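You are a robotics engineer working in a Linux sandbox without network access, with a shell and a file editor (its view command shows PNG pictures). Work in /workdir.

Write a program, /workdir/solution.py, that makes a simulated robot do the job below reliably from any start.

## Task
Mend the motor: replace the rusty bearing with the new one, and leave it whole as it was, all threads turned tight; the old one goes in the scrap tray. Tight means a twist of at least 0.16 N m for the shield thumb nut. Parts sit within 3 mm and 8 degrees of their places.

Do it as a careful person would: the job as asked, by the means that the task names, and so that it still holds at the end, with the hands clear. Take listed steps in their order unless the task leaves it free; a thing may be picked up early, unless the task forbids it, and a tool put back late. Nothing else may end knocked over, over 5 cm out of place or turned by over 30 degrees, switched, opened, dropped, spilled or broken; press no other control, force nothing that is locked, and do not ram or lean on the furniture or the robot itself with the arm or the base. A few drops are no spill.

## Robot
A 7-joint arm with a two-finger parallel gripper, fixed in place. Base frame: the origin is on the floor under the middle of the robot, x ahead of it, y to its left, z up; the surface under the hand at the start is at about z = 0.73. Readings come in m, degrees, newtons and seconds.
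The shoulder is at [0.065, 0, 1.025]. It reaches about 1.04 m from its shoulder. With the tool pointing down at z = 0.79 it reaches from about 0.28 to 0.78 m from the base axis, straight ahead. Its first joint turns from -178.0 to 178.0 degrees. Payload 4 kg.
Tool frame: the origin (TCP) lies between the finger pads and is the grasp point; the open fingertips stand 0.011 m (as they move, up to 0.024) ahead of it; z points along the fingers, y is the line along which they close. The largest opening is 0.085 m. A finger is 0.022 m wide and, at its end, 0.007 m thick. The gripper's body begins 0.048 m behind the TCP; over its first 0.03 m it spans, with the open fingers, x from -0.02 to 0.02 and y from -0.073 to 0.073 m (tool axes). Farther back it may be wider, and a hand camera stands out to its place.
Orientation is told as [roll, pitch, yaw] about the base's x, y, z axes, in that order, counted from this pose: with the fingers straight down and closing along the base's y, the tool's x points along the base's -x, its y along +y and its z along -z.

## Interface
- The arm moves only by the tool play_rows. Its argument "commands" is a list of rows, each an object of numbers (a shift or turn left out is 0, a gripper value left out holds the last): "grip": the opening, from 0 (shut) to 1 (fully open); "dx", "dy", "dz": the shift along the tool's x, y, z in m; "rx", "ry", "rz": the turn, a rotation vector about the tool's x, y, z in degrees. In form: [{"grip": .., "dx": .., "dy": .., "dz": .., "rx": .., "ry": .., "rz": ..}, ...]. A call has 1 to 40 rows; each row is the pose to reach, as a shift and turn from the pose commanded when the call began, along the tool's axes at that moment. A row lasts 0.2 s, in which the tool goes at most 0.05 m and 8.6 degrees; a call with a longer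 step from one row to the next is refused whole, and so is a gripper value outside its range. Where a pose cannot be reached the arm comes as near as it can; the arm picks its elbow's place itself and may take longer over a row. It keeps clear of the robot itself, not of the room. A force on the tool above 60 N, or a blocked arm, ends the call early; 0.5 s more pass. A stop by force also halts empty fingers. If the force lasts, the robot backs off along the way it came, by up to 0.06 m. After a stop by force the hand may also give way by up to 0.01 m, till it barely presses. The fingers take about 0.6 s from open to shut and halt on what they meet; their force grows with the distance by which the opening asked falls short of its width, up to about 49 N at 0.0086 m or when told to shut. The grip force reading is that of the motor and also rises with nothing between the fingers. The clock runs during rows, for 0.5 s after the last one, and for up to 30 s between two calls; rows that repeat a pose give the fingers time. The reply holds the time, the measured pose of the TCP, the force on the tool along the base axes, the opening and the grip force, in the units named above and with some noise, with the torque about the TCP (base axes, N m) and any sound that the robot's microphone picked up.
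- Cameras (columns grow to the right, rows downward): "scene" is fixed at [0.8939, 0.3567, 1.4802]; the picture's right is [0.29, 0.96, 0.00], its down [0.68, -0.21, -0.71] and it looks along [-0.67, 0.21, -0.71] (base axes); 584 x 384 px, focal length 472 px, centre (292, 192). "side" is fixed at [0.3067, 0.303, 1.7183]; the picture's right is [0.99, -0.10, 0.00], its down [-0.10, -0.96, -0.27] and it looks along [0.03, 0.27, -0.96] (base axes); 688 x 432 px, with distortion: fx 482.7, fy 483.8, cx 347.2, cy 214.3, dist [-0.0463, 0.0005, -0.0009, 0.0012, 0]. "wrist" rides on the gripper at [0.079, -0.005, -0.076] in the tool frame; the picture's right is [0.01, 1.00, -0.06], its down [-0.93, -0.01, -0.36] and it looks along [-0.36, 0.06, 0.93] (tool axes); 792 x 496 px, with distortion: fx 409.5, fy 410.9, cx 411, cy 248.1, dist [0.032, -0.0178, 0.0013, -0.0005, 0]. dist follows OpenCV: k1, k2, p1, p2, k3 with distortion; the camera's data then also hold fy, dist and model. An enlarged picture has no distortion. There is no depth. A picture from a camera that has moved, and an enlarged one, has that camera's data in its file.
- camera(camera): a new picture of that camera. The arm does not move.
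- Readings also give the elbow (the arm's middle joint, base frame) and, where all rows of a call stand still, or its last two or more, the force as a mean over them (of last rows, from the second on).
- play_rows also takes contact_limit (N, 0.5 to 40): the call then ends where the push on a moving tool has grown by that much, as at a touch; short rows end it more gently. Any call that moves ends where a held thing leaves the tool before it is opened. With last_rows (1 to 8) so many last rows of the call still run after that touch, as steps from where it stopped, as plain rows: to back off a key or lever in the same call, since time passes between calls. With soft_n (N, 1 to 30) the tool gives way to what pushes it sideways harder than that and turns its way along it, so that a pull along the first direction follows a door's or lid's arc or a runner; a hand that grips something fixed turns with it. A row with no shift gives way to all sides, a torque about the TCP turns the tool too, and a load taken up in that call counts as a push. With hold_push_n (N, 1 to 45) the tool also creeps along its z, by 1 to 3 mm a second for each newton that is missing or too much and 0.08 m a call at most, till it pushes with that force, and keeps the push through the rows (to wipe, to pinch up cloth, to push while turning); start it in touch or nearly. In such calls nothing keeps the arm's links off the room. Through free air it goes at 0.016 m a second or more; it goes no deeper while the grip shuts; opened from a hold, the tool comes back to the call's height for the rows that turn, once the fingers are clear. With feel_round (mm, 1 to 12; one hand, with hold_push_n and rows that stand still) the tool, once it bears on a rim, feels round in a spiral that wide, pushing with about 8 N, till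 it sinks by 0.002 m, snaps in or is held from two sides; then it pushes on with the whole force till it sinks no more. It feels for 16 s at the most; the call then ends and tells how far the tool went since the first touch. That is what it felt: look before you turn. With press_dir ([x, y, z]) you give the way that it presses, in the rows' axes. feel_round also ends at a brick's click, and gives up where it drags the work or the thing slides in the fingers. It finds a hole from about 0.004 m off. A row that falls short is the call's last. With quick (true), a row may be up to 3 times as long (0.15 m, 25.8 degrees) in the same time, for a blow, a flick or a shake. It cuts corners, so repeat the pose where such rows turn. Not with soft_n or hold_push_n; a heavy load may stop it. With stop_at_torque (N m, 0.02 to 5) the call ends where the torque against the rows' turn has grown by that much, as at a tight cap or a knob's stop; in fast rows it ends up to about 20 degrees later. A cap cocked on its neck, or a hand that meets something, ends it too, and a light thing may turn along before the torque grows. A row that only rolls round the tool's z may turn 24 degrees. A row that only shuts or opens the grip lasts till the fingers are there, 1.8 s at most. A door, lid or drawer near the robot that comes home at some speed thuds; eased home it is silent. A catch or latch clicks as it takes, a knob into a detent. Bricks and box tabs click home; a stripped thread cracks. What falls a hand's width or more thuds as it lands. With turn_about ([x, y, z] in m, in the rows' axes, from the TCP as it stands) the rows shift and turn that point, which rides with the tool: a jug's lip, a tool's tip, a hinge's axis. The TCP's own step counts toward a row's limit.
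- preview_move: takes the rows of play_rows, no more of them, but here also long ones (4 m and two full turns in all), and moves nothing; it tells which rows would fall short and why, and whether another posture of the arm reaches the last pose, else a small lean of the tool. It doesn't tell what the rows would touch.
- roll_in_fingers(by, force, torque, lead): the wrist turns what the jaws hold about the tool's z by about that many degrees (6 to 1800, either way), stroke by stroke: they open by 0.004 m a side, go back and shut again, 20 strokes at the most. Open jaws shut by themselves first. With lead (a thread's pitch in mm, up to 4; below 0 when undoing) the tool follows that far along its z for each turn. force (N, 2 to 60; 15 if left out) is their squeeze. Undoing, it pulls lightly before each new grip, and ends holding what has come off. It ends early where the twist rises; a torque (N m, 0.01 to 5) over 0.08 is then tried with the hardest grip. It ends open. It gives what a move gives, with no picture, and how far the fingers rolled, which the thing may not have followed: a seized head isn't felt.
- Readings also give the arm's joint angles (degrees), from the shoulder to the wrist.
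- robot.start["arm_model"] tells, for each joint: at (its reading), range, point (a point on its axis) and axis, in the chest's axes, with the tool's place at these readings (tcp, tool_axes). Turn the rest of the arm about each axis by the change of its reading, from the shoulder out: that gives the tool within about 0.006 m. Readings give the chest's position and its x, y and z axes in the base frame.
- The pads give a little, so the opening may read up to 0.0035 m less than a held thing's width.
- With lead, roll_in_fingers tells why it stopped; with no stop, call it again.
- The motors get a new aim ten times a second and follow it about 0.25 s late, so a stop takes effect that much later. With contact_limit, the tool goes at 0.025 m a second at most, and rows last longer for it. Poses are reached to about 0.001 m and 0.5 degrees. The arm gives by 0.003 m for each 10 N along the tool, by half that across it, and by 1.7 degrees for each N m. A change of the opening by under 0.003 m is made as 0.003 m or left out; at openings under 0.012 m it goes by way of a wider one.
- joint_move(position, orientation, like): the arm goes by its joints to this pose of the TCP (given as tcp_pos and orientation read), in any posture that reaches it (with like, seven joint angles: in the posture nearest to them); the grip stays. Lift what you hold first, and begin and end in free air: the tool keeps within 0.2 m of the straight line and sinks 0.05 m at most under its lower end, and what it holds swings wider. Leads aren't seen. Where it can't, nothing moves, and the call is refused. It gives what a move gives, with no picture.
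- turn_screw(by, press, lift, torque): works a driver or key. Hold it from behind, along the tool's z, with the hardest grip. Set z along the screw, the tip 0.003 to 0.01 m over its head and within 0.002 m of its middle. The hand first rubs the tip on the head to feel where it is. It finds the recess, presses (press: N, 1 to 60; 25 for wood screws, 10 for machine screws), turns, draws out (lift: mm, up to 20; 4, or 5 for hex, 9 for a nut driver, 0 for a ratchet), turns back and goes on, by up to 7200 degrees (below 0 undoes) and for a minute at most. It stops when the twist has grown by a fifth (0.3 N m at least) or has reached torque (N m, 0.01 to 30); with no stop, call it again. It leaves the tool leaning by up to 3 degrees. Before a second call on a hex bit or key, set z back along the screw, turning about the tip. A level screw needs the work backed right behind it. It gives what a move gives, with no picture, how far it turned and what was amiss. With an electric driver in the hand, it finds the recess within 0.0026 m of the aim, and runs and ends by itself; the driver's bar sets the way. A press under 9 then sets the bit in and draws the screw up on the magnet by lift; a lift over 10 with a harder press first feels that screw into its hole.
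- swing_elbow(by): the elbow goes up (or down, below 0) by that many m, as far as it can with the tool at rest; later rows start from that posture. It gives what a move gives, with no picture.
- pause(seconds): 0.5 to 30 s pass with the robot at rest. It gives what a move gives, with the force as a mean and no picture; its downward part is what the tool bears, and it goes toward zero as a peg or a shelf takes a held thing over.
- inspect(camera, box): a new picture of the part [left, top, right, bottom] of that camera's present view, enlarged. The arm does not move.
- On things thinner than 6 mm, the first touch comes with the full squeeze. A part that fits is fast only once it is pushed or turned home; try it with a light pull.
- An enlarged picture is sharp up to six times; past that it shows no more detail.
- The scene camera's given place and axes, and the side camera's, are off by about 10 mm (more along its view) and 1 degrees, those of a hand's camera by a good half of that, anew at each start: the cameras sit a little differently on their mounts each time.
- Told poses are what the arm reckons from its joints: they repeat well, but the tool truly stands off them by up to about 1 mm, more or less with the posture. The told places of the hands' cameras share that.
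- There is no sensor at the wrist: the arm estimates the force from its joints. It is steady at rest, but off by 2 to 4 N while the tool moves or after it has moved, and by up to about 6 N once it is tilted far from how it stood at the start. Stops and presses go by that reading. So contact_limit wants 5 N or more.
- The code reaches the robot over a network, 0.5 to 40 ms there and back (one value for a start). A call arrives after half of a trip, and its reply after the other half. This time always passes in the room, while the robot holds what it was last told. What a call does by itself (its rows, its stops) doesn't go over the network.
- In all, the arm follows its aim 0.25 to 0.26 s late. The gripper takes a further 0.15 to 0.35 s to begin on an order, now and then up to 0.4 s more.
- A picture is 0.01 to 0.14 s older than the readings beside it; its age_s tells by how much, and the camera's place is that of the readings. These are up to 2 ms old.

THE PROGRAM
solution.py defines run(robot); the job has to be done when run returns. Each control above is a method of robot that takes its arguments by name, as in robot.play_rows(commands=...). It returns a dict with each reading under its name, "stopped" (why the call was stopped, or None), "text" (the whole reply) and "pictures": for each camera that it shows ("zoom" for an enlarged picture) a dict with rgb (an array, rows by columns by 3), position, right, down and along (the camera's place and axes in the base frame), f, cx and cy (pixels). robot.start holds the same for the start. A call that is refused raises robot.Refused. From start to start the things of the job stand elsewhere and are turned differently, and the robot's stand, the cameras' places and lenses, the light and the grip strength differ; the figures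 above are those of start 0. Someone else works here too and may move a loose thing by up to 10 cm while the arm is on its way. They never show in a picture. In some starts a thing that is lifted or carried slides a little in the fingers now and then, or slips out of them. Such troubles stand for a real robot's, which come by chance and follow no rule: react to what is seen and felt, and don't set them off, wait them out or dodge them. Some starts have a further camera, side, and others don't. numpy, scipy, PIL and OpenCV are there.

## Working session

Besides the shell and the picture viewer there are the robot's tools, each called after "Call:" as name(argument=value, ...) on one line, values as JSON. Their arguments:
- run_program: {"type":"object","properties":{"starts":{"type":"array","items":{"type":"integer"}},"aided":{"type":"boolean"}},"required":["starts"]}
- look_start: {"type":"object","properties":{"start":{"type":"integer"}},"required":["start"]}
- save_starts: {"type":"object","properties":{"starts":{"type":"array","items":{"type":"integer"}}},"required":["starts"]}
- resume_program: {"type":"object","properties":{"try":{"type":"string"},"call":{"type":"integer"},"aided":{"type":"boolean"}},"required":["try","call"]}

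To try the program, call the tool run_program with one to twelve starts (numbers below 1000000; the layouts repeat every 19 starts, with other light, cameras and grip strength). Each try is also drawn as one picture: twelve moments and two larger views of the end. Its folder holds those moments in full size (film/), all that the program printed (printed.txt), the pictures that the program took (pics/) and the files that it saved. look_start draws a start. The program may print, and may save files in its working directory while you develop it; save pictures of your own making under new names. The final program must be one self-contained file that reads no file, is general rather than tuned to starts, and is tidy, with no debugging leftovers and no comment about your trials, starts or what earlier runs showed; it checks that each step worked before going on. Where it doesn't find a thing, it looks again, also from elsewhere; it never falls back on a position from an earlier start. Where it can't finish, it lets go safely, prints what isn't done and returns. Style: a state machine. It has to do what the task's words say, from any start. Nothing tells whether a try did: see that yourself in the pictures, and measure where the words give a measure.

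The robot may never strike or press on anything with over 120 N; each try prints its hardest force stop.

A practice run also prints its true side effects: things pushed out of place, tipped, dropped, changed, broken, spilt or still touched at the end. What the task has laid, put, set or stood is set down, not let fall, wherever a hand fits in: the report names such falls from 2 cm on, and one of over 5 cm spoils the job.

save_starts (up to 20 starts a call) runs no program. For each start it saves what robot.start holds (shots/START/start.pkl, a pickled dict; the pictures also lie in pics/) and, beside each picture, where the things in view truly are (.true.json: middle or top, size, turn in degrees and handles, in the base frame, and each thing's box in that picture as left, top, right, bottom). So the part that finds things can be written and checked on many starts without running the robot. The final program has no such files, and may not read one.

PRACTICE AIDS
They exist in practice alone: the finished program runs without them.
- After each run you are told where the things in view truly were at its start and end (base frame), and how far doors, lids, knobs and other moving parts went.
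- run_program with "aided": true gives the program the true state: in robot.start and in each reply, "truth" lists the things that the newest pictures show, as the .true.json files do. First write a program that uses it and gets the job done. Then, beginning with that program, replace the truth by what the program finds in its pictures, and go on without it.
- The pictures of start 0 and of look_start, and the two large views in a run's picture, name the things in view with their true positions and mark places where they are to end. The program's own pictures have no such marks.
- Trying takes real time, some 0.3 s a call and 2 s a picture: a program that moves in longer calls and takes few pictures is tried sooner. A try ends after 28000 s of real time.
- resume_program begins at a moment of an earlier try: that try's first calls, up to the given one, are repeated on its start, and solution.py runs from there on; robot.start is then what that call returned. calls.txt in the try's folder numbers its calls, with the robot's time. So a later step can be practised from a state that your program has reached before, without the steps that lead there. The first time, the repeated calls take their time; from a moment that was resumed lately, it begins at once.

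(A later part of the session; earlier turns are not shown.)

```bash
cd /workdir; cat src/z_debug.py; cat dev/rec.py; cat dev/ed.py; ls; ls runs 2>/dev/null | tail -30
```

```text
# ======== development hooks (not part of the final file)
import pickle, time, traceback
_L = open("log.txt", "w"); _REC = []; _T0 = time.time(); _S = {"n": 0, "t": 0, "truth": None, "pics": 0}
def log(*a):
    print(f"{_S['n']:4d} {_S['t']:6.1f} p{_S['pics']:<3d}", *a, file=_L, flush=True)
def f1(v, k=1000): return ",".join(f"{x*k:.1f}" for x in np.ravel(v))
def fp(p): return None if p is None else f"({f1(p.at)}|{p.yaw:.1f}|{p.size:.4f}|{f1(p.tilt,57.3)})"
class _Rob:
    def __init__(s, r): s.r = r; s.start = r.start; s.Refused = r.Refused; _S["truth"] = r.start.get("truth"); _REC.append(("start", {}, _strip(r.start)))
    def __getattr__(s, name):
        def call(**k):
            if name == "roll_in_fingers" and _S["truth"]: s.camera(camera="wrist"); log("  before roll", _tr("first nut"))
            try: rep = getattr(s.r, name)(**k)
            except s.Refused as e: _REC.append((name, k, str(e))); log("REFUSED", name, e); raise
            _S["n"] += 1; _S["t"] = rep.get("t", _S["t"]); _S["truth"] = rep.get("truth") or _S["truth"]
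            _S["pics"] += len(rep.get("pictures") or ())
            _REC.append((name, k, _strip(rep)))
            if name not in ("camera", "inspect"):
                log("    .", name[:5], len(k.get("commands", ())), f1(rep["tcp_pos"]), "o", f1(rep["orientation"], 1), "F", f1(rep["contact_force"], 1), "w", f1(rep["gripper_width"]), rep["grip_force"], "j3 %.0f" % rep["joint angles"][2], (rep["stopped"] or "")[:45], rep.get("heard", ""), rep.get("fingers rolled", ""))
            if name == "roll_in_fingers" and _S["truth"]: s.camera(camera="wrist"); log("  after roll", _tr("first nut"), rep["stopped"], rep.get("fingers rolled"))
            return rep
        return call
def _strip(rep):
    return {**rep, "pictures": {n: {k: v for k, v in p.items() if k != "rgb"} for n, p in (rep.get("pictures") or {}).items()}}
_NAMES = {"cap": "shaft cap", "fan": "motor fan", "shield": "motor end shield", "first nut": "shield thumb nut", "second nut": "shield thumb nut"}
def _tr(name): return [(f1(t.get("centre", t.get("top"))), t["yaw"], t.get("tilt")) for t in _S["truth"] or () if t["name"] == _NAMES.get(name, name)]
def _hook(name, after):
    plain = getattr(Repair, name)
    def f(self, *a, **k):
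        if name.upper() in State.__members__: log("STATE", name, self.part.name if self.part else "", int(time.time() - _T0))
        try: out = plain(self, *a, **k)
        except Setback as e: log("SETBACK", name, e); raise
        text = after(self, out, *a)
        if text is not None: log(" ", name, text)
        if STOP(self, name): raise KeyboardInterrupt
        return out
    setattr(Repair, name, f)
def _tl(ax): return f1(Rotation.from_matrix(ax @ np.diag([1., -1, -1])).as_rotvec(degrees=True), 1)
_AFTER = dict(
    find_motor=lambda s, o: fp(s.motor),
    calibrate=lambda s, o: f"{fp(s.motor)} err {f1(s.arm.camera_error)} twist {s.fan.twist:.1f} true {[(t['centre'], t['yaw'], t['size'][0] / .16, t['foot_top_z']) for t in _S['truth'] or () if t['name'] == 'fan motor']}",
    survey=lambda s, o: f"tray {fp(s.tray)} new {fp(s.new.pose)} spots {[f1(((p.spot - s.motor.at) @ s.motor.axes())[:2]) for p in s.stack[1:]]}",
    locate_motor=lambda s, o, *a: f"{fp(s.motor)} {_tr('fan motor')}",
    locate_tray=lambda s, o: f"{fp(s.tray)} {_tr('motor scrap')}",
    locate=lambda s, o, p, *a: f"{fp(p.pose)} heading {o} {_tr(p.name)}",
    measure_hold=lambda s, o: f"foot {f1(s.hold.foot)} {'SLID' if o else ''} seen {f1(s.last_seen[0])} axis {f1(s.last_seen[1][:2, 2], 57.3)} {_tr(s.part.name)}",
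    touch_top=lambda s, o, p: f"{o * 1000:.2f}")
for _n in {*_AFTER, *(n.lower() for n in State.__members__ if n != "END")}: _hook(_n, _AFTER.get(_n, lambda *a: None))
def run(robot):
    global JOB
    try:
        JOB = Repair(_Rob(robot)); JOB.run()
    except KeyboardInterrupt: print("stopped by hook")
    except Exception: print(traceback.format_exc()[-900:])
    finally:
        pickle.dump(_REC, open("rec.pkl", "wb")); print("sim", _S["t"], "real", int(time.time() - _T0), "calls", _S["n"], "pics", _S["pics"])
import sys,pickle,glob,re; sys.path[:0]=['/workdir/src','/workdir/dev']
exec(''.join(open('/workdir/src/'+f).read() for f in('a_vision.py','b_arm.py','c_job.py')))
class Run:
    def __init__(s,name):
        s.d='/workdir/runs/'+name; s.R=pickle.load(open(s.d+'/rec.pkl','rb')); s.log=open(s.d+'/log.txt').read().split('\n')
        files=sorted((f for f in glob.glob(s.d+'/pics/*.png') if not f.split('/')[-1].startswith('000')),key=lambda f:int(f.split('/')[-1].split('_')[0]))
        s.P=[None]; last=s.R[0][2]
        for n,k,r in s.R[1:]:
            if isinstance(r,str): continue
            if n not in('camera','inspect'): last=r
            for p in r['pictures'].values(): s.P.append((p,files[len(s.P)-1] if len(s.P)<=len(files) else None,last))
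        l=[x for x in s.log if ' err ' in x]
        s.err=np.array(eval(l[-1].split(' err ')[1].split()[0]))/1000 if l else np.zeros(6)
        s.motor=s.pose(l[-1]) if l else None
    def pose(s,line):
        a=re.search(r'\(([-\d.,]+)\|([-\d.]+)\|([-\d.]+)\|',line); return Pose(np.array(eval(a[1]))/1000,float(a[2]),float(a[3]))
    def pic(s,i): p,f,_=s.P[i]; return {**p,'rgb':cv2.imread(f)[:,:,::-1].copy()}
    def view(s,i): return View(s.pic(i),s.err)
    def tool(s,i):
        l=s.P[i][2]; return np.array(l['tcp_pos']),Rotation.from_euler('xyz',l['orientation'],degrees=True).as_matrix()@ZERO_ORIENTATION
    def lines(s,key):
        part=state=None
        for x in s.log:
            m=re.search(r'STATE (\w+) (.*) \d+$',x)
            if m: state,part=m[1],m[2]
            elif key in x and ' . ' not in x and 'SETBACK' not in x: yield int(re.search(r' p(\d+)',x)[1]),state,part,x
SH={'cap':CAP,'fan':FAN,'first nut':NUT,'second nut':NUT,'shield':SHIELD,'rusty bearing':BEARING,'new bearing':BEARING}
def draw(v,items,w=440,text=''):
    im=v.rgb.astype(np.uint8).copy()
    for e,p,c in items:
        for u in v.project(p.point(e[:,:3])): cv2.circle(im,tuple(np.clip(u*16,-1e5,1e5).astype(int)),28,c,-1,cv2.LINE_AA,4)
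    im=cv2.resize(im,(w,w*496//792),interpolation=cv2.INTER_AREA); cv2.putText(im,text,(4,14),0,.45,(255,255,0),1); return im
def sheet(ims,cols):
    ims=ims+[ims[0]*0]*(-len(ims)%cols); cv2.imwrite('/tmp/m.png',np.vstack([np.hstack(ims[i:i+cols]) for i in range(0,len(ims),cols)])[:,:,::-1])
class Replay:
    class Refused(Exception): pass
    def __init__(s,run): s.run=run; s.i=1; s.p=1; s.start=run.R[0][2]
    def __getattr__(s,name):
        def call(**k):
            n,_,r=s.run.R[s.i]; s.i+=1
            assert n==name,(n,name,s.i)
            if isinstance(r,str): raise s.Refused(r)
            r=dict(r); pics={}
            for c in r['pictures']: pics[c]=s.run.pic(s.p); s.p+=1
            r['pictures']=pics; return r
        return call
def edit(f,*pairs):
    f='/workdir/src/'+f; s=open(f).read()
    for p in pairs:
        if len(p)==2:
            assert s.count(p[0])==1,(s.count(p[0]),p[0]); s=s.replace(*p)
        else:
            assert s.count(p[0])==1,(s.count(p[0]),p[0]); i=s.index(p[0]); j=s.index(p[1],i+1); s=s[:i]+p[2]+s[j:]
    open(f,'w').write(s)
__pycache__
build.sh
dev
pics
runs
shots
solution.py
src
start0
016_start6
016_start7
016_start8
016_start9
017_start1
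017_start2
017_start29
017_start3
017_start6
017_start9
018_start1
018_start2
018_start3
019_start40
019_start41
019_start42
019_start43
019_start44
019_start45
019_start46
019_start47
019_start48
019_start49
019_start50
019_start58
020_start44
020_start46
020_start50
020_start58
020_start6
```

```bash
cd /workdir/runs; for s in 48 50 58 49; do echo == $s; awk '/STATE mount cap/{f=1} f' 019_start$s/log.txt | cut -c1-170 | head -42 | tail -32; done
```

```text
== 48
 553 1002.7 p117     . pause 0 321.6,-489.9,910.0 o -0.2,-0.1,77.2 F 0.5,-1.7,-0.1 w 20.8 92.6 j3 7   
 555 1002.7 p119   measure_hold foot 0.4,0.0,27.2  seen 0.2,0.0,26.7 axis 0.1,-0.7 [('321.0,-490.0,890.0', -105.0, 0)]
 556 1004.1 p119     . play_ 4 321.2,-489.1,893.4 o -0.2,-0.1,77.2 F -0.4,-1.2,-0.4 w 20.8 93.0 j3 7   
 557 1006.1 p119     . play_ 11 321.3,-490.0,886.5 o -0.2,-0.1,77.2 F -0.4,-0.7,1.2 w 20.8 92.9 j3 7 stopped in row 8: the force on the tool chang  
 558 1007.2 p119     . play_ 1 321.3,-490.0,886.4 o -0.2,-0.1,77.2 F -0.2,-0.9,0.2 w 33.2 0.5 j3 7   
 558 1007.2 p119 STATE secure cap 1739
 559 1008.0 p119     . play_ 1 321.2,-489.2,905.7 o -0.2,-0.1,77.2 F 1.1,-1.4,-2.6 w 33.2 0.0 j3 7   
 560 1009.3 p119     . play_ 1 321.3,-489.4,906.0 o -0.2,-0.1,77.2 F 0.6,-1.0,-2.4 w 6.3 0.0 j3 7   
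 561 1010.0 p119     . play_ 1 321.3,-489.4,905.9 o -0.2,-0.1,77.2 F 0.5,-0.8,-2.3 w 6.3 0.0 j3 7   
 562 1010.7 p119     . joint 0 321.3,-489.4,905.9 o -0.2,-0.1,77.2 F 0.5,-0.9,-2.3 w 6.3 0.0 j3 7   
 563 1012.8 p119     . play_ 12 321.4,-490.1,898.5 o -0.2,-0.1,77.2 F 1.4,-0.4,-1.0 w 6.3 0.3 j3 7 stopped in row 8: the force on the tool chang  
 563 1012.8 p119   touch_top 1.32
 564 1013.7 p119     . play_ 2 321.4,-490.2,898.3 o -0.3,0.0,77.2 F 0.6,1.0,4.1 w 6.3 0.3 j3 7   
 565 1014.6 p119     . play_ 2 321.4,-490.3,898.1 o -0.3,0.1,77.2 F 0.0,2.0,8.7 w 6.3 0.5 j3 7   
 566 1015.5 p119     . play_ 2 321.4,-490.3,898.0 o -0.4,0.1,77.2 F -0.9,3.6,13.4 w 6.3 1.2 j3 7   
 567 1016.4 p119     . play_ 2 321.2,-490.2,897.8 o -0.5,0.3,77.2 F -0.6,3.7,19.3 w 6.3 0.6 j3 7   
 568 1017.3 p119     . play_ 2 321.2,-490.2,897.7 o -0.6,0.3,77.2 F -1.5,5.2,24.1 w 6.3 0.5 j3 7   
 569 1018.3 p119     . play_ 2 321.1,-490.1,897.6 o -0.7,0.5,77.2 F -1.5,5.2,28.4 w 6.3 0.5 j3 7   
 570 1019.2 p119     . play_ 2 321.2,-490.0,897.4 o -0.9,0.7,77.1 F -2.3,5.1,34.3 w 6.3 1.5 j3 7   
 571 1020.3 p119     . play_ 3 321.3,-490.4,898.3 o -0.2,-0.1,77.2 F 1.0,-0.3,0.8 w 6.3 0.8 j3 8   
 572 1021.0 p119     . play_ 1 321.3,-489.0,921.4 o -0.2,-0.1,77.2 F 0.3,-0.8,-2.1 w 6.3 0.2 j3 8   
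 572 1021.0 p119 STATE choose cap 1772
 572 1021.0 p119 STATE inspect  1772
 573 1022.7 p119     . play_ 1 321.4,-489.1,922.3 o -0.2,0.0,77.2 F -0.2,-0.4,-1.9 w 85.3 0.0 j3 8   
 574 1024.8 p119     . play_ 8 158.0,-700.5,967.1 o -2.0,5.4,77.1 F -0.3,1.2,-3.2 w 85.3 0.0 j3 9   
 575 1025.6 p119     . joint 0 158.5,-700.5,969.0 o -1.9,5.6,77.0 F -0.4,0.9,-3.1 w 85.3 0.1 j3 9   
 576 1026.6 p119     . pause 0 158.6,-700.5,968.6 o -1.9,5.5,77.0 F -0.3,0.9,-3.3 w 85.3 0.0 j3 9   
 577 1026.6 p120   locate_tray (161.7,-723.4,769.5|75.4|1.0000|0.0,0.0) [('162.0,-722.0,752.0', -105.0, None)]
 578 1028.9 p120     . play_ 8 320.9,-489.7,922.6 o -0.1,0.4,76.9 F -0.1,-1.2,-2.0 w 85.3 0.1 j3 10   
 579 1029.9 p120     . pause 0 321.3,-489.8,922.3 o -0.2,0.3,77.0 F -0.3,-1.2,-2.7 w 85.3 0.0 j3 10   
 581 1029.9 p122   locate_motor (321.2,-490.3,748.5|-102.9|0.9605|0.0,0.0) [('321.0,-490.0,808.0', -103.0, 0)]
 582 1031.1 p122     . play_ 3 321.1,-489.7,998.7 o 0.1,0.1,76.9 F 0.6,-0.7,-2.2 w 85.3 0.0 j3 11   
== 50
 591 1079.5 p123 STATE secure cap 1846
 592 1080.2 p123     . play_ 1 258.2,574.9,910.6 o 0.0,-0.1,-177.2 F 0.6,-0.5,-1.4 w 34.5 0.1 j3 -2   
 593 1081.3 p123     . play_ 1 258.2,574.9,910.6 o 0.0,-0.1,-177.2 F 0.6,-0.7,-1.4 w 7.1 0.0 j3 -2   
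 594 1082.0 p123     . play_ 1 258.2,574.9,910.6 o 0.0,-0.1,-177.2 F 0.6,-0.7,-1.4 w 7.1 0.1 j3 -2   
 595 1082.8 p123     . joint 0 258.2,574.9,910.6 o 0.0,-0.1,-177.2 F 0.6,-0.7,-1.3 w 7.1 0.0 j3 -2   
 596 1084.9 p123     . play_ 12 258.2,575.0,902.3 o -0.2,0.0,-177.2 F 0.1,0.4,-0.2 w 0.0 48.5 j3 -2 stopped in row 8: the force on the tool chang  
 596 1084.9 p123   touch_top 0.68
 597 1086.3 p123     . play_ 2 258.5,575.3,902.6 o -0.2,0.1,-177.2 F 1.5,0.4,0.5 w 6.0 0.1 j3 -2 stopped in row 2: the held thing left the too  
 597 1086.3 p123 SETBACK secure stopped in row 2: the held thing left the tool; the commanded pose is now the measured one
 597 1086.3 p123 STATE recover cap 1858
 598 1087.0 p123     . play_ 1 258.5,575.4,902.6 o -0.2,0.1,-177.2 F 1.5,0.3,0.4 w 6.0 0.6 j3 -2   
 599 1088.1 p123     . play_ 1 258.5,575.3,902.5 o -0.2,0.1,-177.2 F 1.5,0.6,-0.3 w 34.0 0.0 j3 -2   
 600 1088.9 p123     . play_ 1 258.3,575.3,925.8 o -0.2,0.1,-177.2 F 1.2,0.4,-2.0 w 34.0 0.1 j3 -2   
 600 1088.9 p123 STATE choose cap 1863
 600 1088.9 p123 STATE secure cap 1863
 601 1089.6 p123     . play_ 1 258.4,575.7,946.7 o -0.2,0.1,-177.2 F -1.2,0.1,-0.9 w 34.0 0.2 j3 -2   
 602 1090.7 p123     . play_ 1 258.5,575.8,946.9 o -0.2,0.1,-177.2 F -0.6,0.2,-0.5 w 6.0 0.1 j3 -2   
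 603 1091.4 p123     . play_ 1 258.5,575.8,946.9 o -0.2,0.1,-177.2 F -0.6,0.2,-0.5 w 6.0 0.0 j3 -2   
 604 1092.1 p123     . joint 0 258.3,574.5,946.7 o -0.2,0.1,-177.2 F 0.5,0.4,-1.0 w 6.0 0.0 j3 -2   
 605 1094.2 p123     . play_ 8 258.3,575.2,907.8 o -0.2,0.1,-177.2 F 0.6,0.5,-0.7 w 6.0 0.0 j3 -2   
 606 1096.2 p123     . play_ 11 258.2,575.2,902.7 o -0.3,0.1,-177.2 F 0.2,-0.4,0.0 w 6.0 0.0 j3 -2 stopped in row 7: the force on the tool chang  
 606 1096.2 p123   touch_top 1.08
 607 1097.1 p123     . play_ 2 258.3,575.5,902.5 o 0.0,0.0,-177.2 F 0.1,-1.3,5.0 w 6.0 0.2 j3 -2   
 608 1098.0 p123     . play_ 2 258.3,575.5,902.4 o -0.2,0.1,-177.2 F 0.2,-1.2,9.0 w 6.0 0.1 j3 -2   
 609 1098.9 p123     . play_ 2 258.3,575.7,902.3 o -0.2,0.1,-177.2 F -0.4,-2.7,13.1 w 6.0 0.1 j3 -2   
 610 1099.8 p123     . play_ 2 258.2,575.7,902.2 o -0.3,0.1,-177.2 F -0.9,-4.6,18.7 w 6.0 1.0 j3 -2   
 611 1100.7 p123     . play_ 2 258.5,575.8,902.0 o -0.5,0.2,-177.2 F -0.7,-4.3,22.6 w 6.0 0.1 j3 -2   
 612 1101.7 p123     . play_ 2 258.5,575.9,901.9 o -0.6,0.3,-177.2 F -1.2,-6.0,27.9 w 6.0 1.7 j3 -2   
 613 1102.6 p123     . play_ 2 258.4,575.8,901.8 o -0.8,0.3,-177.2 F -1.5,-6.0,31.8 w 6.0 1.4 j3 -2   
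 614 1103.7 p123     . play_ 3 258.6,576.0,902.5 o 0.2,-0.1,-177.2 F 0.4,-0.5,2.5 w 6.0 0.4 j3 -2   
 615 1104.4 p123     . play_ 1 258.2,575.4,926.3 o 0.2,-0.1,-177.2 F 0.5,-0.1,-1.2 w 6.0 0.1 j3 -2   
 615 1104.4 p123 STATE choose cap 1892
== 58
 550 1024.0 p115   measure_hold foot 0.6,0.0,26.9  seen 0.8,0.1,26.7 axis -0.1,-0.4 [('84.0,635.0,901.0', 16.0, 0)]
 551 1025.4 p115     . play_ 4 83.5,634.6,902.9 o 0.0,0.0,-167.9 F -0.2,-2.5,0.9 w 22.4 45.0 j3 -6   
 552 1027.7 p115     . play_ 11 84.2,634.6,896.3 o 0.0,0.0,-167.9 F -1.3,-2.5,1.1 w 22.4 44.7 j3 -6 stopped in row 9: the force on the tool chang  
 553 1028.8 p115     . play_ 1 84.2,634.6,896.3 o 0.0,0.0,-167.9 F -1.5,-1.9,0.3 w 34.8 0.0 j3 -6   
 553 1028.8 p115 STATE secure cap 1728
 554 1029.5 p115     . play_ 1 83.6,634.7,916.2 o 0.0,0.0,-167.9 F -0.7,0.5,-0.3 w 34.8 0.1 j3 -6   
 555 1030.6 p115     . play_ 1 83.6,634.8,916.2 o -0.1,0.0,-167.9 F -0.6,0.4,0.3 w 6.0 0.1 j3 -6   
 556 1031.3 p115     . play_ 1 84.6,634.6,916.1 o 0.0,0.0,-167.9 F -0.2,-0.4,1.2 w 6.0 0.0 j3 -6   
 557 1032.0 p115     . joint 0 84.5,634.7,916.3 o -0.1,0.0,-167.9 F -0.2,-0.5,1.2 w 6.0 0.0 j3 -6   
 558 1034.0 p115     . play_ 12 84.5,634.8,909.3 o 0.0,0.0,-167.9 F -1.8,-1.8,3.0 w 6.0 0.5 j3 -6 stopped in row 7: the force on the tool chang  
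 558 1034.0 p115   touch_top 1.25
 559 1034.9 p115     . play_ 2 84.5,634.9,909.1 o -0.2,0.1,-167.9 F -1.8,-3.0,7.3 w 6.0 0.3 j3 -6   
 560 1035.8 p115     . play_ 2 84.6,634.9,909.0 o -0.2,0.1,-167.9 F -1.7,-4.5,11.4 w 6.0 0.2 j3 -6   
 561 1036.8 p115     . play_ 2 84.6,634.8,908.9 o -0.4,0.1,-167.9 F -1.5,-3.8,15.1 w 6.0 0.5 j3 -6   
 562 1037.7 p115     . play_ 2 84.7,634.8,908.8 o -0.6,0.2,-167.9 F -1.5,-5.4,19.9 w 6.0 0.1 j3 -6   
 563 1038.6 p115     . play_ 2 84.7,634.9,908.6 o -0.6,0.2,-167.9 F -1.6,-6.9,23.7 w 6.0 1.0 j3 -6   
 564 1039.5 p115     . play_ 2 84.7,634.8,908.6 o -0.8,0.3,-167.9 F -1.4,-6.9,27.8 w 6.0 0.7 j3 -6   
 565 1040.4 p115     . play_ 2 84.7,634.8,908.5 o -0.9,0.3,-167.9 F -1.3,-8.6,32.9 w 6.4 2.0 j3 -6   
 566 1041.3 p115     . play_ 2 84.7,634.7,908.4 o -1.1,0.4,-168.0 F -0.8,-8.4,36.4 w 6.4 1.4 j3 -6   
 567 1042.4 p115     . play_ 3 84.8,634.2,909.0 o -0.1,0.0,-167.9 F -2.4,-2.1,3.3 w 6.0 0.1 j3 -6   
 568 1043.3 p115     . play_ 1 84.7,634.4,933.5 o -0.1,0.0,-167.9 F -1.5,-1.5,1.6 w 6.0 0.0 j3 -6   
 568 1043.3 p115 STATE choose cap 1760
 568 1043.3 p115 STATE inspect  1760
 569 1044.6 p115     . play_ 1 84.9,634.4,933.5 o -0.1,0.0,-167.9 F -1.5,-1.0,1.0 w 85.2 0.1 j3 -6   
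 570 1046.9 p115     . play_ 9 366.8,609.6,970.8 o -1.6,0.9,-167.7 F -1.5,-1.4,0.7 w 85.2 0.0 j3 -5   
 571 1047.6 p115     . joint 0 366.8,609.4,970.8 o -1.5,1.1,-167.8 F -1.7,-1.3,-0.2 w 85.2 0.1 j3 -5   
 572 1048.6 p115     . pause 0 366.8,609.4,970.9 o -1.5,1.1,-167.8 F -1.7,-1.3,-0.2 w 85.2 0.1 j3 -5   
 573 1048.6 p116   locate_tray (369.6,616.5,772.1|14.6|1.0000|0.0,0.0) [('368.0,616.0,755.0', 15.0, None)]
 574 1051.1 p116     . play_ 9 84.7,634.5,933.6 o 0.1,0.3,-168.3 F -1.1,-1.8,1.3 w 85.2 0.1 j3 -5   
 575 1052.1 p116     . pause 0 84.8,634.6,933.8 o 0.0,0.1,-168.2 F -1.3,-1.9,1.6 w 85.2 0.1 j3 -5   
 577 1052.1 p118   locate_motor (84.7,635.0,751.1|12.0|1.0238|0.0,0.0) [('85.0,635.0,815.0', 12.0, 0)]
 578 1053.1 p118     . play_ 2 84.3,634.4,1001.5 o -0.1,0.1,-168.2 F -2.2,-1.7,1.5 w 85.2 0.0 j3 -4   
== 49
 551  991.2 p115   measure_hold foot -0.0,-0.0,26.8  seen 0.3,0.1,26.1 axis -0.0,-0.6 [('322.0,544.0,894.0', 10.0, 0)]
 552  992.6 p115     . play_ 4 321.8,543.2,896.4 o 0.1,-0.1,-170.5 F -1.1,-1.1,1.6 w 21.8 96.9 j3 -6   
 553  994.9 p115     . play_ 11 322.1,543.7,889.6 o 0.1,-0.1,-170.5 F -1.8,-1.4,2.4 w 21.8 96.9 j3 -6 stopped in row 9: the force on the tool chang  
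 554  996.0 p115     . play_ 1 322.1,543.7,889.5 o 0.1,-0.1,-170.5 F -1.7,-1.4,1.4 w 33.9 0.2 j3 -6   
 554  996.0 p115 STATE secure cap 1692
 555  996.7 p115     . play_ 1 322.1,543.5,909.0 o 0.1,-0.1,-170.5 F -2.6,-0.7,-0.7 w 33.6 0.1 j3 -6   
 556  997.8 p115     . play_ 1 322.1,543.5,909.0 o 0.1,-0.1,-170.5 F -3.8,-0.6,-0.1 w 5.8 0.3 j3 -6   
 557  998.5 p115     . play_ 1 322.2,543.5,909.0 o 0.1,-0.1,-170.5 F -3.7,-0.4,-0.2 w 5.8 0.6 j3 -6   
 558  999.2 p115     . joint 0 322.2,543.4,909.9 o 0.1,-0.1,-170.5 F -2.8,-0.2,0.1 w 5.8 0.0 j3 -6   
 559 1001.3 p115     . play_ 12 322.0,543.3,902.0 o 0.1,-0.1,-170.5 F -1.1,-0.2,2.4 w 4.5 0.3 j3 -6 stopped in row 8: the force on the tool chang  
 559 1001.3 p115   touch_top 1.17
 560 1002.2 p115     . play_ 2 322.0,543.5,901.7 o 0.0,0.0,-170.5 F -1.5,-0.9,7.1 w 4.5 0.0 j3 -6   
 561 1003.1 p115     . play_ 2 321.9,543.5,901.6 o -0.2,0.1,-170.5 F -1.3,-0.6,11.2 w 4.5 0.1 j3 -6   
 562 1004.0 p115     . play_ 2 321.7,543.7,901.4 o -0.3,0.2,-170.5 F -1.9,-2.0,15.4 w 4.5 0.0 j3 -6   
 563 1004.9 p115     . play_ 2 321.9,543.3,900.6 o -0.3,0.2,-170.5 F -2.3,-4.6,19.2 w 4.5 0.1 j3 -6  snap 
 564 1005.8 p115     . play_ 2 321.8,543.4,900.6 o -0.4,0.2,-170.5 F -2.7,-5.7,23.1 w 4.8 1.0 j3 -6   
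 565 1006.7 p115     . play_ 2 321.8,543.5,900.6 o -0.5,0.4,-170.5 F -3.1,-6.3,28.2 w 5.1 0.9 j3 -6   
 566 1007.6 p115     . play_ 2 321.8,543.7,900.5 o -0.6,0.4,-170.5 F -3.6,-7.2,32.2 w 6.1 1.6 j3 -6   
 567 1008.5 p115     . play_ 2 321.7,543.6,900.5 o -0.8,0.5,-170.5 F -3.7,-7.1,36.9 w 5.8 1.2 j3 -6   
 568 1009.6 p115     . play_ 3 322.0,543.5,900.8 o 0.1,-0.1,-170.5 F -0.2,0.1,2.9 w 4.5 0.3 j3 -6   
 569 1010.3 p115     . play_ 1 322.0,543.7,925.1 o 0.1,-0.1,-170.5 F -1.8,0.5,-0.8 w 5.8 0.3 j3 -6   
 569 1010.3 p115 STATE choose cap 1728
 569 1010.3 p115 STATE inspect  1728
 570 1011.8 p115     . play_ 1 322.2,543.3,925.9 o 0.0,-0.1,-170.5 F -2.1,0.0,-0.5 w 85.1 0.0 j3 -6   
 571 1014.1 p115     . play_ 8 584.1,477.7,967.4 o -3.3,4.9,-170.7 F -1.4,-0.3,-1.5 w 85.1 0.1 j3 -4   
 572 1014.8 p115     . joint 0 583.9,477.6,967.9 o -3.2,5.0,-170.7 F -1.6,-0.2,-1.4 w 85.1 0.0 j3 -4   
 573 1015.8 p115     . pause 0 583.9,477.6,967.8 o -3.2,4.9,-170.7 F -1.4,-0.2,-1.3 w 85.1 0.2 j3 -4   
 574 1015.8 p116   locate_tray (600.6,493.9,769.0|10.0|1.0000|0.0,0.0) [('601.0,494.0,752.0', 10.0, None)]
 575 1018.0 p116     . play_ 8 321.8,543.8,927.0 o 0.1,0.2,-170.7 F -0.7,0.7,-0.2 w 85.1 0.0 j3 -5   
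 576 1019.0 p116     . pause 0 322.0,543.7,926.3 o 0.0,0.0,-170.7 F -1.3,0.1,1.1 w 85.1 0.0 j3 -5   
 577 1019.0 p117   locate_motor (321.7,543.3,748.0|9.5|0.9923|0.0,0.0) [('322.0,544.0,810.0', 10.0, 0)]
 578 1020.2 p117     . play_ 3 322.3,543.4,998.0 o 0.0,0.0,-170.7 F -0.3,-1.5,0.1 w 85.1 0.0 j3 -5   
```

```bash
cd /workdir/runs; grep -n -B7 -A1 'SETBACK' 019_start44/log.txt | cut -c1-190 | head -60; for s in 44 46 50 58 6; do echo == $s; grep -c 'locate ' 020_start$s/log.txt; grep -B2 'left the too' 020_start$s/log.txt | cut -c1-170 | head -12; done; grep -B3 -A1 'left the too' 019_start46/log.txt | cut -c1-170 | head -20
```

```text
413- 426  690.4 p84      . play_ 11 359.9,597.0,834.1 o 0.0,0.1,-175.7 F 0.8,0.7,2.4 w 43.6 32.8 j3 -2 stopped in row 5: the force on the tool chang  
414- 427  691.1 p84      . play_ 1 360.1,597.0,834.9 o -0.2,0.0,-175.7 F 1.5,3.6,0.4 w 43.6 33.3 j3 -2   
415- 428  691.9 p84      . play_ 1 360.5,597.0,835.3 o 0.0,-0.1,-175.7 F -0.3,2.1,0.8 w 43.6 32.5 j3 -2   
416- 429  693.5 p84      . play_ 11 360.8,597.0,834.0 o 0.0,0.1,-175.7 F -0.7,1.5,1.8 w 43.6 33.0 j3 -2 stopped in row 6: the force on the tool chang  
417- 430  694.2 p84      . play_ 1 360.8,596.9,835.8 o -0.1,-0.1,-175.7 F -1.3,2.2,0.6 w 43.6 32.9 j3 -2   
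418- 431  694.9 p84      . play_ 1 360.8,596.9,835.8 o -0.1,-0.1,-175.7 F -1.8,2.4,0.3 w 43.6 32.0 j3 -2   
419- 432  696.5 p84      . play_ 11 361.1,597.0,834.0 o 0.0,0.0,-175.7 F -2.0,0.7,2.1 w 43.6 32.6 j3 -2 stopped in row 5: the force on the tool chang  
420: 432  696.5 p84  SETBACK mount it does not go on
421- 432  696.5 p84  STATE recover shield 1257
--
656- 661 1194.2 p126   locate (468.1,477.6,742.9|4.7|1.0162|0.0,0.0) heading 2.6760877893164663 [('469.0,477.0,751.0', 5.0, 0)]
657- 662 1195.0 p126     . play_ 1 468.5,477.2,816.1 o 0.0,0.1,-177.4 F -0.1,-0.6,0.7 w 34.4 0.0 j3 -19   
658- 663 1197.5 p126     . play_ 10 467.7,477.3,769.8 o 0.0,0.1,-177.4 F 0.2,0.8,2.0 w 34.4 0.1 j3 -18   
659- 664 1198.7 p126     . play_ 1 467.7,477.3,769.9 o 0.0,0.1,-177.4 F 0.2,0.9,2.3 w 22.0 33.3 j3 -18   
660- 665 1199.7 p126     . pause 0 467.7,477.3,769.9 o 0.0,0.1,-177.4 F 0.2,0.9,2.3 w 22.0 32.7 j3 -18   
661- 667 1199.7 p128   measure_hold foot 0.4,-0.0,27.0  seen 0.7,-0.3,26.5 axis 0.3,0.0 [('469.0,477.0,751.0', 5.0, 0)]
662- 668 1201.5 p128     . play_ 6 468.1,477.3,925.0 o 0.1,0.1,-177.4 F 0.0,-0.5,-0.3 w 0.0 27.1 j3 -20 stopped in row 6: the held thing left the too thud 
663: 668 1201.5 p128 SETBACK fetch stopped in row 6: the held thing left the tool; the commanded pose is now the measured one
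664- 668 1201.5 p128 STATE recover cap 2082
--
678- 682 1213.5 p131     . play_ 10 435.9,469.9,775.8 o 0.0,0.0,162.8 F 0.3,0.7,0.9 w 34.8 0.0 j3 -13   
679- 683 1214.6 p131     . play_ 1 435.7,469.8,776.9 o 0.0,0.0,162.8 F 0.6,0.8,0.7 w 22.0 33.0 j3 -13   
680- 684 1215.7 p131     . pause 0 435.7,469.8,776.8 o 0.0,0.0,162.8 F 0.6,0.7,0.6 w 22.0 33.1 j3 -13   
681- 686 1215.7 p133   measure_hold foot 0.4,-0.0,27.3  seen 0.1,-0.7,29.7 axis 0.4,-0.1 [('434.0,470.0,751.0', 170.0, 180)]
682- 687 1217.5 p133     . play_ 6 436.1,470.2,927.8 o 0.1,0.0,162.8 F -0.1,-0.1,-0.6 w 22.0 32.6 j3 -14   
683- 687 1217.5 p133 STATE mount cap 2096
684- 688 1218.9 p133     . play_ 5 382.0,559.8,927.2 o -0.1,0.1,176.6 F -0.5,0.2,-0.9 w 0.0 26.6 j3 -15 stopped in row 4: the held thing left the too thud 
685: 688 1218.9 p133 SETBACK locate_motor stopped in row 4: the held thing left the tool; the commanded pose is now the measured one
686: 688 1218.9 p133 SETBACK mount stopped in row 4: the held thing left the tool; the commanded pose is now the measured one
687- 688 1218.9 p133 STATE recover cap 2098
--
712- 715 1241.4 p142   measure_hold foot -2.8,1.8,31.3 SLID seen -1.1,-0.6,30.5 axis -0.1,-0.3 [('356.0,598.0,883.0', -116.0, 180)]
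713- 716 1242.2 p142     . play_ 1 362.3,598.1,914.3 o -5.3,-1.6,-177.4 F 0.0,0.3,-1.1 w 22.0 32.6 j3 -16   
714- 717 1243.2 p142     . pause 0 363.7,597.6,915.0 o -5.4,-1.5,-177.5 F -0.2,1.3,0.4 w 22.0 33.6 j3 -16   
715- 719 1243.2 p144   measure_hold foot -3.6,1.9,32.3 SLID seen -1.9,-0.5,31.4 axis 0.9,-0.6 [('359.0,600.0,888.0', -116.0, 175)]
716- 720 1244.0 p144     . play_ 1 363.8,597.0,915.9 o -5.6,-0.8,-177.5 F 0.3,1.3,-0.7 w 22.0 33.0 j3 -15   
717- 721 1245.0 p144     . pause 0 363.9,597.1,916.1 o -5.6,-0.8,-177.5 F 0.3,1.2,-0.6 w 22.0 33.0 j3 -15   
718- 723 1245.0 p146   measure_hold foot -3.6,1.9,32.3  seen -1.9,-0.5,31.6 axis 0.7,-0.7 [('359.0,599.0,889.0', -116.0, 175)]
719: 723 1245.0 p146 SETBACK mount it has slid in the fingers
720- 723 1245.0 p146 STATE recover cap 2126
--
815- 821 1336.9 p158     . play_ 1 360.3,596.0,903.5 o -0.1,0.1,-177.7 F 0.1,0.3,-1.0 w 21.2 32.4 j3 -11   
816- 822 1338.0 p158     . play_ 2 360.5,596.5,901.6 o -0.1,0.1,-177.7 F 0.5,0.3,0.4 w 21.2 33.3 j3 -11 stopped in row 2: the force on the tool chang  
817- 823 1339.5 p158     . play_ 14 360.5,596.7,901.6 o -0.3,0.2,-177.7 F 0.4,0.4,0.5 w 21.2 32.8 j3 -11 stopped in row 5: the force on the tool chang  
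818- 824 1340.2 p158     . play_ 1 360.1,595.8,903.8 o 0.1,-0.1,-177.7 F 0.4,0.3,-0.1 w 21.2 33.4 j3 -11   
819- 825 1340.9 p158     . play_ 1 360.6,596.9,902.2 o 0.1,-0.1,-177.7 F 0.3,-0.1,-0.1 w 21.2 33.4 j3 -11   
820- 826 1342.0 p158     . play_ 2 360.8,597.0,901.4 o 0.1,-0.1,-177.7 F 0.1,-0.5,1.1 w 21.2 32.4 j3 -11 stopped in row 2: the force on the tool chang  
821- 827 1343.4 p158     . play_ 14 360.9,597.1,901.4 o 0.1,-0.1,-177.7 F -0.2,-1.0,1.3 w 21.2 33.3 j3 -11 stopped in row 4: the force on the tool chang  
822: 827 1343.4 p158 SETBACK mount it does not go on
823- 827 1343.4 p158 STATE recover cap 2310
--
919- 926 1436.1 p170     . play_ 1 361.1,596.4,904.0 o -0.2,0.1,-177.7 F -0.1,-0.2,0.1 w 21.2 32.7 j3 -6   
920- 927 1437.2 p170     . play_ 2 361.3,597.1,902.1 o -0.2,0.1,-177.7 F -0.1,-0.3,0.9 w 21.2 33.0 j3 -6 stopped in row 2: the force on the tool chang  
921- 928 1438.7 p170     . play_ 14 361.3,597.2,902.1 o -0.5,0.2,-177.7 F 0.0,-0.1,1.1 w 21.2 32.7 j3 -6 stopped in row 5: the force on the tool chang  
922- 929 1439.4 p170     . play_ 1 361.0,596.3,903.5 o 0.0,-0.1,-177.7 F 0.4,0.0,-0.9 w 21.2 32.8 j3 -6   
923- 930 1440.1 p170     . play_ 1 361.5,597.4,904.5 o 0.0,0.0,-177.7 F 0.0,-0.2,-0.3 w 21.2 33.3 j3 -6   
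924- 931 1441.3 p170     . play_ 2 361.6,597.4,902.3 o 0.0,0.0,-177.7 F 1.0,1.0,1.6 w 21.2 32.9 j3 -6 stopped in row 2: the force on the tool chang  
925- 932 1442.7 p170     . play_ 14 361.6,597.5,902.3 o 0.0,-0.1,-177.7 F 0.6,0.9,1.7 w 21.2 33.1 j3 -6 stopped in row 4: the force on the tool chang  
926: 932 1442.7 p170 SETBACK mount it does not go on
927- 932 1442.7 p170 STATE recover cap 2510
== 44
0
== 46
0
== 50
0
== 58
0
== 6
0
 713 1031.4 p127 STATE park second nut 1770
 714 1033.6 p127     . play_ 8 368.8,590.4,919.2 o 0.2,0.0,-80.4 F 0.2,-0.5,-0.4 w 20.7 72.2 j3 -10   
 715 1034.3 p127     . joint 0 369.0,591.6,920.7 o 0.2,0.0,-80.3 F 0.0,-1.2,0.1 w 20.7 72.5 j3 -10   
 716 1035.3 p127     . play_ 3 369.6,591.2,862.1 o 0.3,0.0,-80.3 F 0.8,-0.4,1.1 w 0.0 53.4 j3 -10 stopped in row 3: the held thing left the too thud 
 716 1035.3 p127 SETBACK park stopped in row 3: the held thing left the tool; the commanded pose is now the measured one
 716 1035.3 p127 STATE recover second nut 1775
```

```bash
cd /workdir/runs; ls 019_start44 019_start44/film; for s in 019_start4* 019_start5* 017*; do echo $s $(grep -i -B1 -m3 ' snap' $s/log.txt | grep -o 'F [-0-9.,]*' | tr '\n' ' '); done
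```

```text
019_start44:
calls.txt
film
film.png
log.txt
pics
printed.txt
rec.pkl
solution.py

019_start44/film:
00_0s.png
01_44s.png
02_80s.png
03_129s.png
04_210s.png
05_354s.png
06_504s.png
07_727s.png
08_853s.png
09_1077s.png
10_1265s.png
11_1542s.png
019_start40 F -4.1,-4.7,21.7 F -3.3,-6.1,24.5
019_start41 F -1.9,-4.6,21.3 F -2.2,-4.5,24.5
019_start42 F 0.1,-3.3,11.4 F 2.4,5.6,11.5
019_start43
019_start44
019_start45 F -0.6,-2.5,14.5 F -1.9,-4.0,19.6
019_start46
019_start47 F -1.3,-3.1,12.8 F -1.8,-6.1,17.9
019_start48
019_start49 F -1.9,-2.0,15.4 F -2.3,-4.6,19.2
019_start50
019_start58
017_start1
017_start2 F -3.5,-2.4,11.0 F -4.4,-3.5,15.4
017_start29 F -1.2,0.9,16.1 F -1.3,3.0,22.1
017_start3 F -1.7,-2.7,12.6 F -2.2,-2.8,15.6
017_start6 F -2.1,-3.5,24.6 F 2.3,0.0,3.7
017_start9
```

```bash
cd /workdir/runs; awk '/^STOP = /{f=1} f' 020_start46/solution.py | head -70; grep -E 'roll_|after roll' 020_start46/log.txt | cut -c1-200 | head -20; grep -E 'roll_|after roll|before roll' 019_start46/log.txt | cut -c1-220 | head
```

```text
STOP = lambda s, name: False
def run(robot):
    J = Repair(_Rob(robot)); arm = J.arm; R = J.robot
    st = State.FIND_MOTOR
    J.tray = Pose(np.array([2., 2, 0]))
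    while J.fan.place is not Place.BENCH: st = getattr(J, st.name.lower())()
    def tr(name, near):
        R.camera(camera="wrist")
        return min((t for t in _S["truth"] if t["name"] == name), key=lambda t: np.linalg.norm(np.array(t["centre"]) - near), default=None)
    nut = J.part = J.nuts[1]
    arm.grip(J.opening(NUT)); J.locate_motor()
    def yaw():
        y = tr("shield thumb nut", J.seat(nut).at)["yaw"]; m = [t["yaw"] for t in _S["truth"] if t["name"] == "motor end shield"][0]
        return f"{wrap(m - y):.0f}/m{m:.0f}"
    try:
        for short in (2, 3):
            J.reach_for_nut(nut, 71, J.motor.yaw); y0 = yaw()
            arm.grip(0); arm.twirl([(0, -20 * i, None) for i in (1, 2, 3)]); arm.grip(J.opening(NUT)); y1 = yaw()
            arm.grip(NUT.waist * J.mm - short * MM); g = R.pause(seconds=.5)["grip_force"]; arm.grip(J.opening(NUT))
            J.strokes(1, 1, NUT.waist * J.mm - short * MM); y2 = yaw()
            J.strokes(1, 1, NUT.waist * J.mm - short * MM)
            log("EXP strength", arm.strength, "short", short, "grip", g, y0, y1, y2, yaw())
        J.reach_for_nut(nut, 69, J.motor.yaw)
        arm.grip(0); arm.twirl([(0, -20 * i, None) for i in (1, 2, 3)]); arm.grip(J.opening(NUT)); out = [yaw()]
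        for tq, by in ((0.16, 90), (0.22, 15), (0.28, 15), (0.34, 15), (0.42, 15)):
            rep = R.r.roll_in_fingers(by=by, force=10, torque=tq, lead=1); arm.read(rep); arm.lose_aim()
            out.append(f"{tq}:{yaw()}{'T' if rep['stopped'] else '-'}{rep.get('fingers rolled')}")
        log("EXP roll", *out)
    except Setback as e: log("EXP", e)
    arm.rise(J.clear_height())
    part = J.part = J.cap; c = part.pose.at
    for i in range(10):
        short, tips = ((22, 3), (3, 3), (22, 1), (3, 1), (5, 3))[i % 5]
        try:
            J.hold = None; arm.grip(J.opening(CAP)); J.hover(at_height(c, J.floor), 0.2)
            t = tr("shaft cap", c); c = np.array(t["centre"])
            if 20 < t["tilt"] < 160 or c[2] > J.floor + .015: log("EXP lies", t); break
            at = at_height(c, J.floor + tips * MM + fingertip(0.022)); ax = fingers_down(J.motor.yaw)
            J.travel(at + 0.03 * UP, ax); arm.feel(-0.03 * UP); arm.grip(max(0, CAP.waist * J.mm - short * MM))
            def rel():
                t = tr("shaft cap", arm.at); return f1(((np.array(t["centre"]) - arm.at) @ arm.axes)[::2]) + f"/{t['tilt']}"
            out = [rel()]
            arm.rise(J.clear_height()); out.append(rel())
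            J.hover(J.motor.at); out.append(rel())
            J.travel(at + 0.03 * UP, ax); out.append(rel())
            arm.touch_down(at[2]); arm.grip(J.opening(CAP)); arm.rise(J.floor + 0.1)
            log("EXP cap", short, tips, *out)
        except Setback as e: log("EXP cap", short, tips, *out, str(e)[:50]); c = arm.at; arm.relax()
    pickle.dump(_REC, open("rec.pkl", "wb"))
 424  748.8 p91    before roll [('213.0,511.0,809.0', 132.0, 0), ('369.0,592.0,751.0', -45.0, 0)]
 425  760.4 p91      . roll_ 0 214.2,512.4,834.0 o 0.2,-0.2,-105.9 F -0.5,-0.4,-0.4 w 31.6 0.1 j3 -19 the twist at the wrist rose to the torque ask  0.0
 426  760.4 p92    after roll [('213.0,512.0,809.0', 132.0, 0), ('369.0,592.0,751.0', -45.0, 0)] the twist at the wrist rose to the torque asked for 0.0
```

```bash
cd /workdir/runs; grep -h 'EXP roll\|EXP strength' 020*/log.txt | cut -c18-200; grep -n -A14 'STATE secure second nut' 019_start46/log.txt | cut -c1-160 | head -30; grep -B6 'before roll' 019_start46/log.txt | cut -c1-160; grep 'locate_motor' 019_start46/log.txt | cut -c1-140 | sed -n 7,12p
```

```text
EXP strength 33.4 short 2 grip 18.6 20/m4 -40/m5 80/m5 -160/m5
EXP strength 33.4 short 3 grip 18.6 -160/m5 140/m5 -100/m5 15/m5
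EXP roll -46/m4 0.16:9/m4T42.0 0.22:16/m5T1.0 0.28:18/m5T1.0 0.34:24/m5T1.0 0.42:21/m5T1.0
EXP strength 72.4 short 2 grip 13.2 0/m13 -60/m13 14/m13 16/m13
EXP strength 72.4 short 3 grip 19.1 16/m13 -44/m13 18/m13 18/m13
EXP roll -42/m13 0.16:9/m13T41.0 0.22:13/m13T1.0 0.28:27/m13-15.0 0.34:30/m13T1.0 0.42:33/m13T1.0
EXP strength 76.6 short 2 grip 20.0 -52/m3 -112/m3 9/m3 129/m3
EXP strength 76.6 short 3 grip 12.8 129/m3 69/m3 -170/m3 -49/m3
EXP roll -109/m3 0.16:-19/m3-90.0 0.22:-4/m3-15.0 0.28:11/m3-15.0 0.34:25/m3T1.0 0.42:40/m2T1.0
EXP strength 45.6 short 2 grip 16.4 0/m12 -60/m12 15/m12 16/m12
EXP strength 45.6 short 3 grip 16.9 16/m12 -44/m12 18/m12 18/m12
EXP roll -42/m12 0.16:14/m12T41.0 0.22:22/m12-15.0 0.28:19/m12T1.0 0.34:28/m12T1.0 0.42:29/m12T1.0
EXP strength 43.2 short 2 grip 20.9 20/m5 -40/m5 79/m5 -161/m5
EXP strength 43.2 short 3 grip 20.0 -161/m5 138/m5 -102/m5 13/m5
EXP roll -47/m5 0.16:9/m5T42.0 0.22:14/m5T1.0 0.28:18/m5T1.0 0.34:22/m5-15.0 0.42:34/m5-15.0
 418  733.8 p90      . play_ 1 210.4,513.3,858.3 o -0.3,-0.1,-165.7 F 1.1,-0.2,0.5 w 8.0 0.0 j3 -5   
 419  735.1 p90      . play_ 1 210.4,513.4,858.5 o -0.3,-0.1,-166.2 F 0.7,-0.9,0.2 w 32.8 0.1 j3 -4   
 420  737.2 p90      . play_ 8 210.7,513.7,858.1 o 0.1,0.0,-105.8 F 0.2,-0.9,0.6 w 32.8 0.0 j3 -20   
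 421  737.9 p90      . joint 0 210.4,513.6,858.1 o 0.1,0.0,-106.0 F -0.2,-1.1,0.6 w 32.8 0.0 j3 -20   
 422  739.6 p90      . play_ 6 210.0,513.4,832.6 o 0.1,0.0,-106.0 F 0.5,-1.1,0.6 w 32.8 0.0 j3 -19   
 423  748.8 p90      . play_ 24 211.1,513.3,833.5 o -0.2,0.0,-106.0 F 0.4,-0.3,0.7 w 29.6 0.2 j3 -20   
 424  748.8 p91    before roll [('213.0,511.0,809.0', 132.0, 0), ('369.0,592.0,751.0', -45.0, 0)]
 299  502.8 p72    locate_motor (265.8,526.9,743.5|14.1|0.9533|0.0,0.0) [('265.0,527.0,802.0', 14.0, 0)]
 343  565.9 p76    locate_motor (266.2,527.5,743.5|14.0|0.9533|0.0,0.0) [('265.0,528.0,802.0', 14.0, 0)]
 391  613.1 p88    locate_motor (266.1,527.3,743.5|14.0|0.9533|0.0,0.0) [('265.0,528.0,802.0', 14.0, 0)]
 458  790.4 p101   locate_motor (223.8,455.3,743.5|99.7|0.9533|0.0,0.0) [('223.0,455.0,802.0', -80.0, 0)]
 550  877.6 p113   locate_motor (223.5,455.4,743.5|99.7|0.9533|0.0,0.0) [('223.0,456.0,802.0', -80.0, 0)]
 640  962.1 p125   locate_motor (223.5,455.3,743.5|99.6|0.9533|0.0,0.0) [('223.0,456.0,802.0', -80.0, 0)]
```

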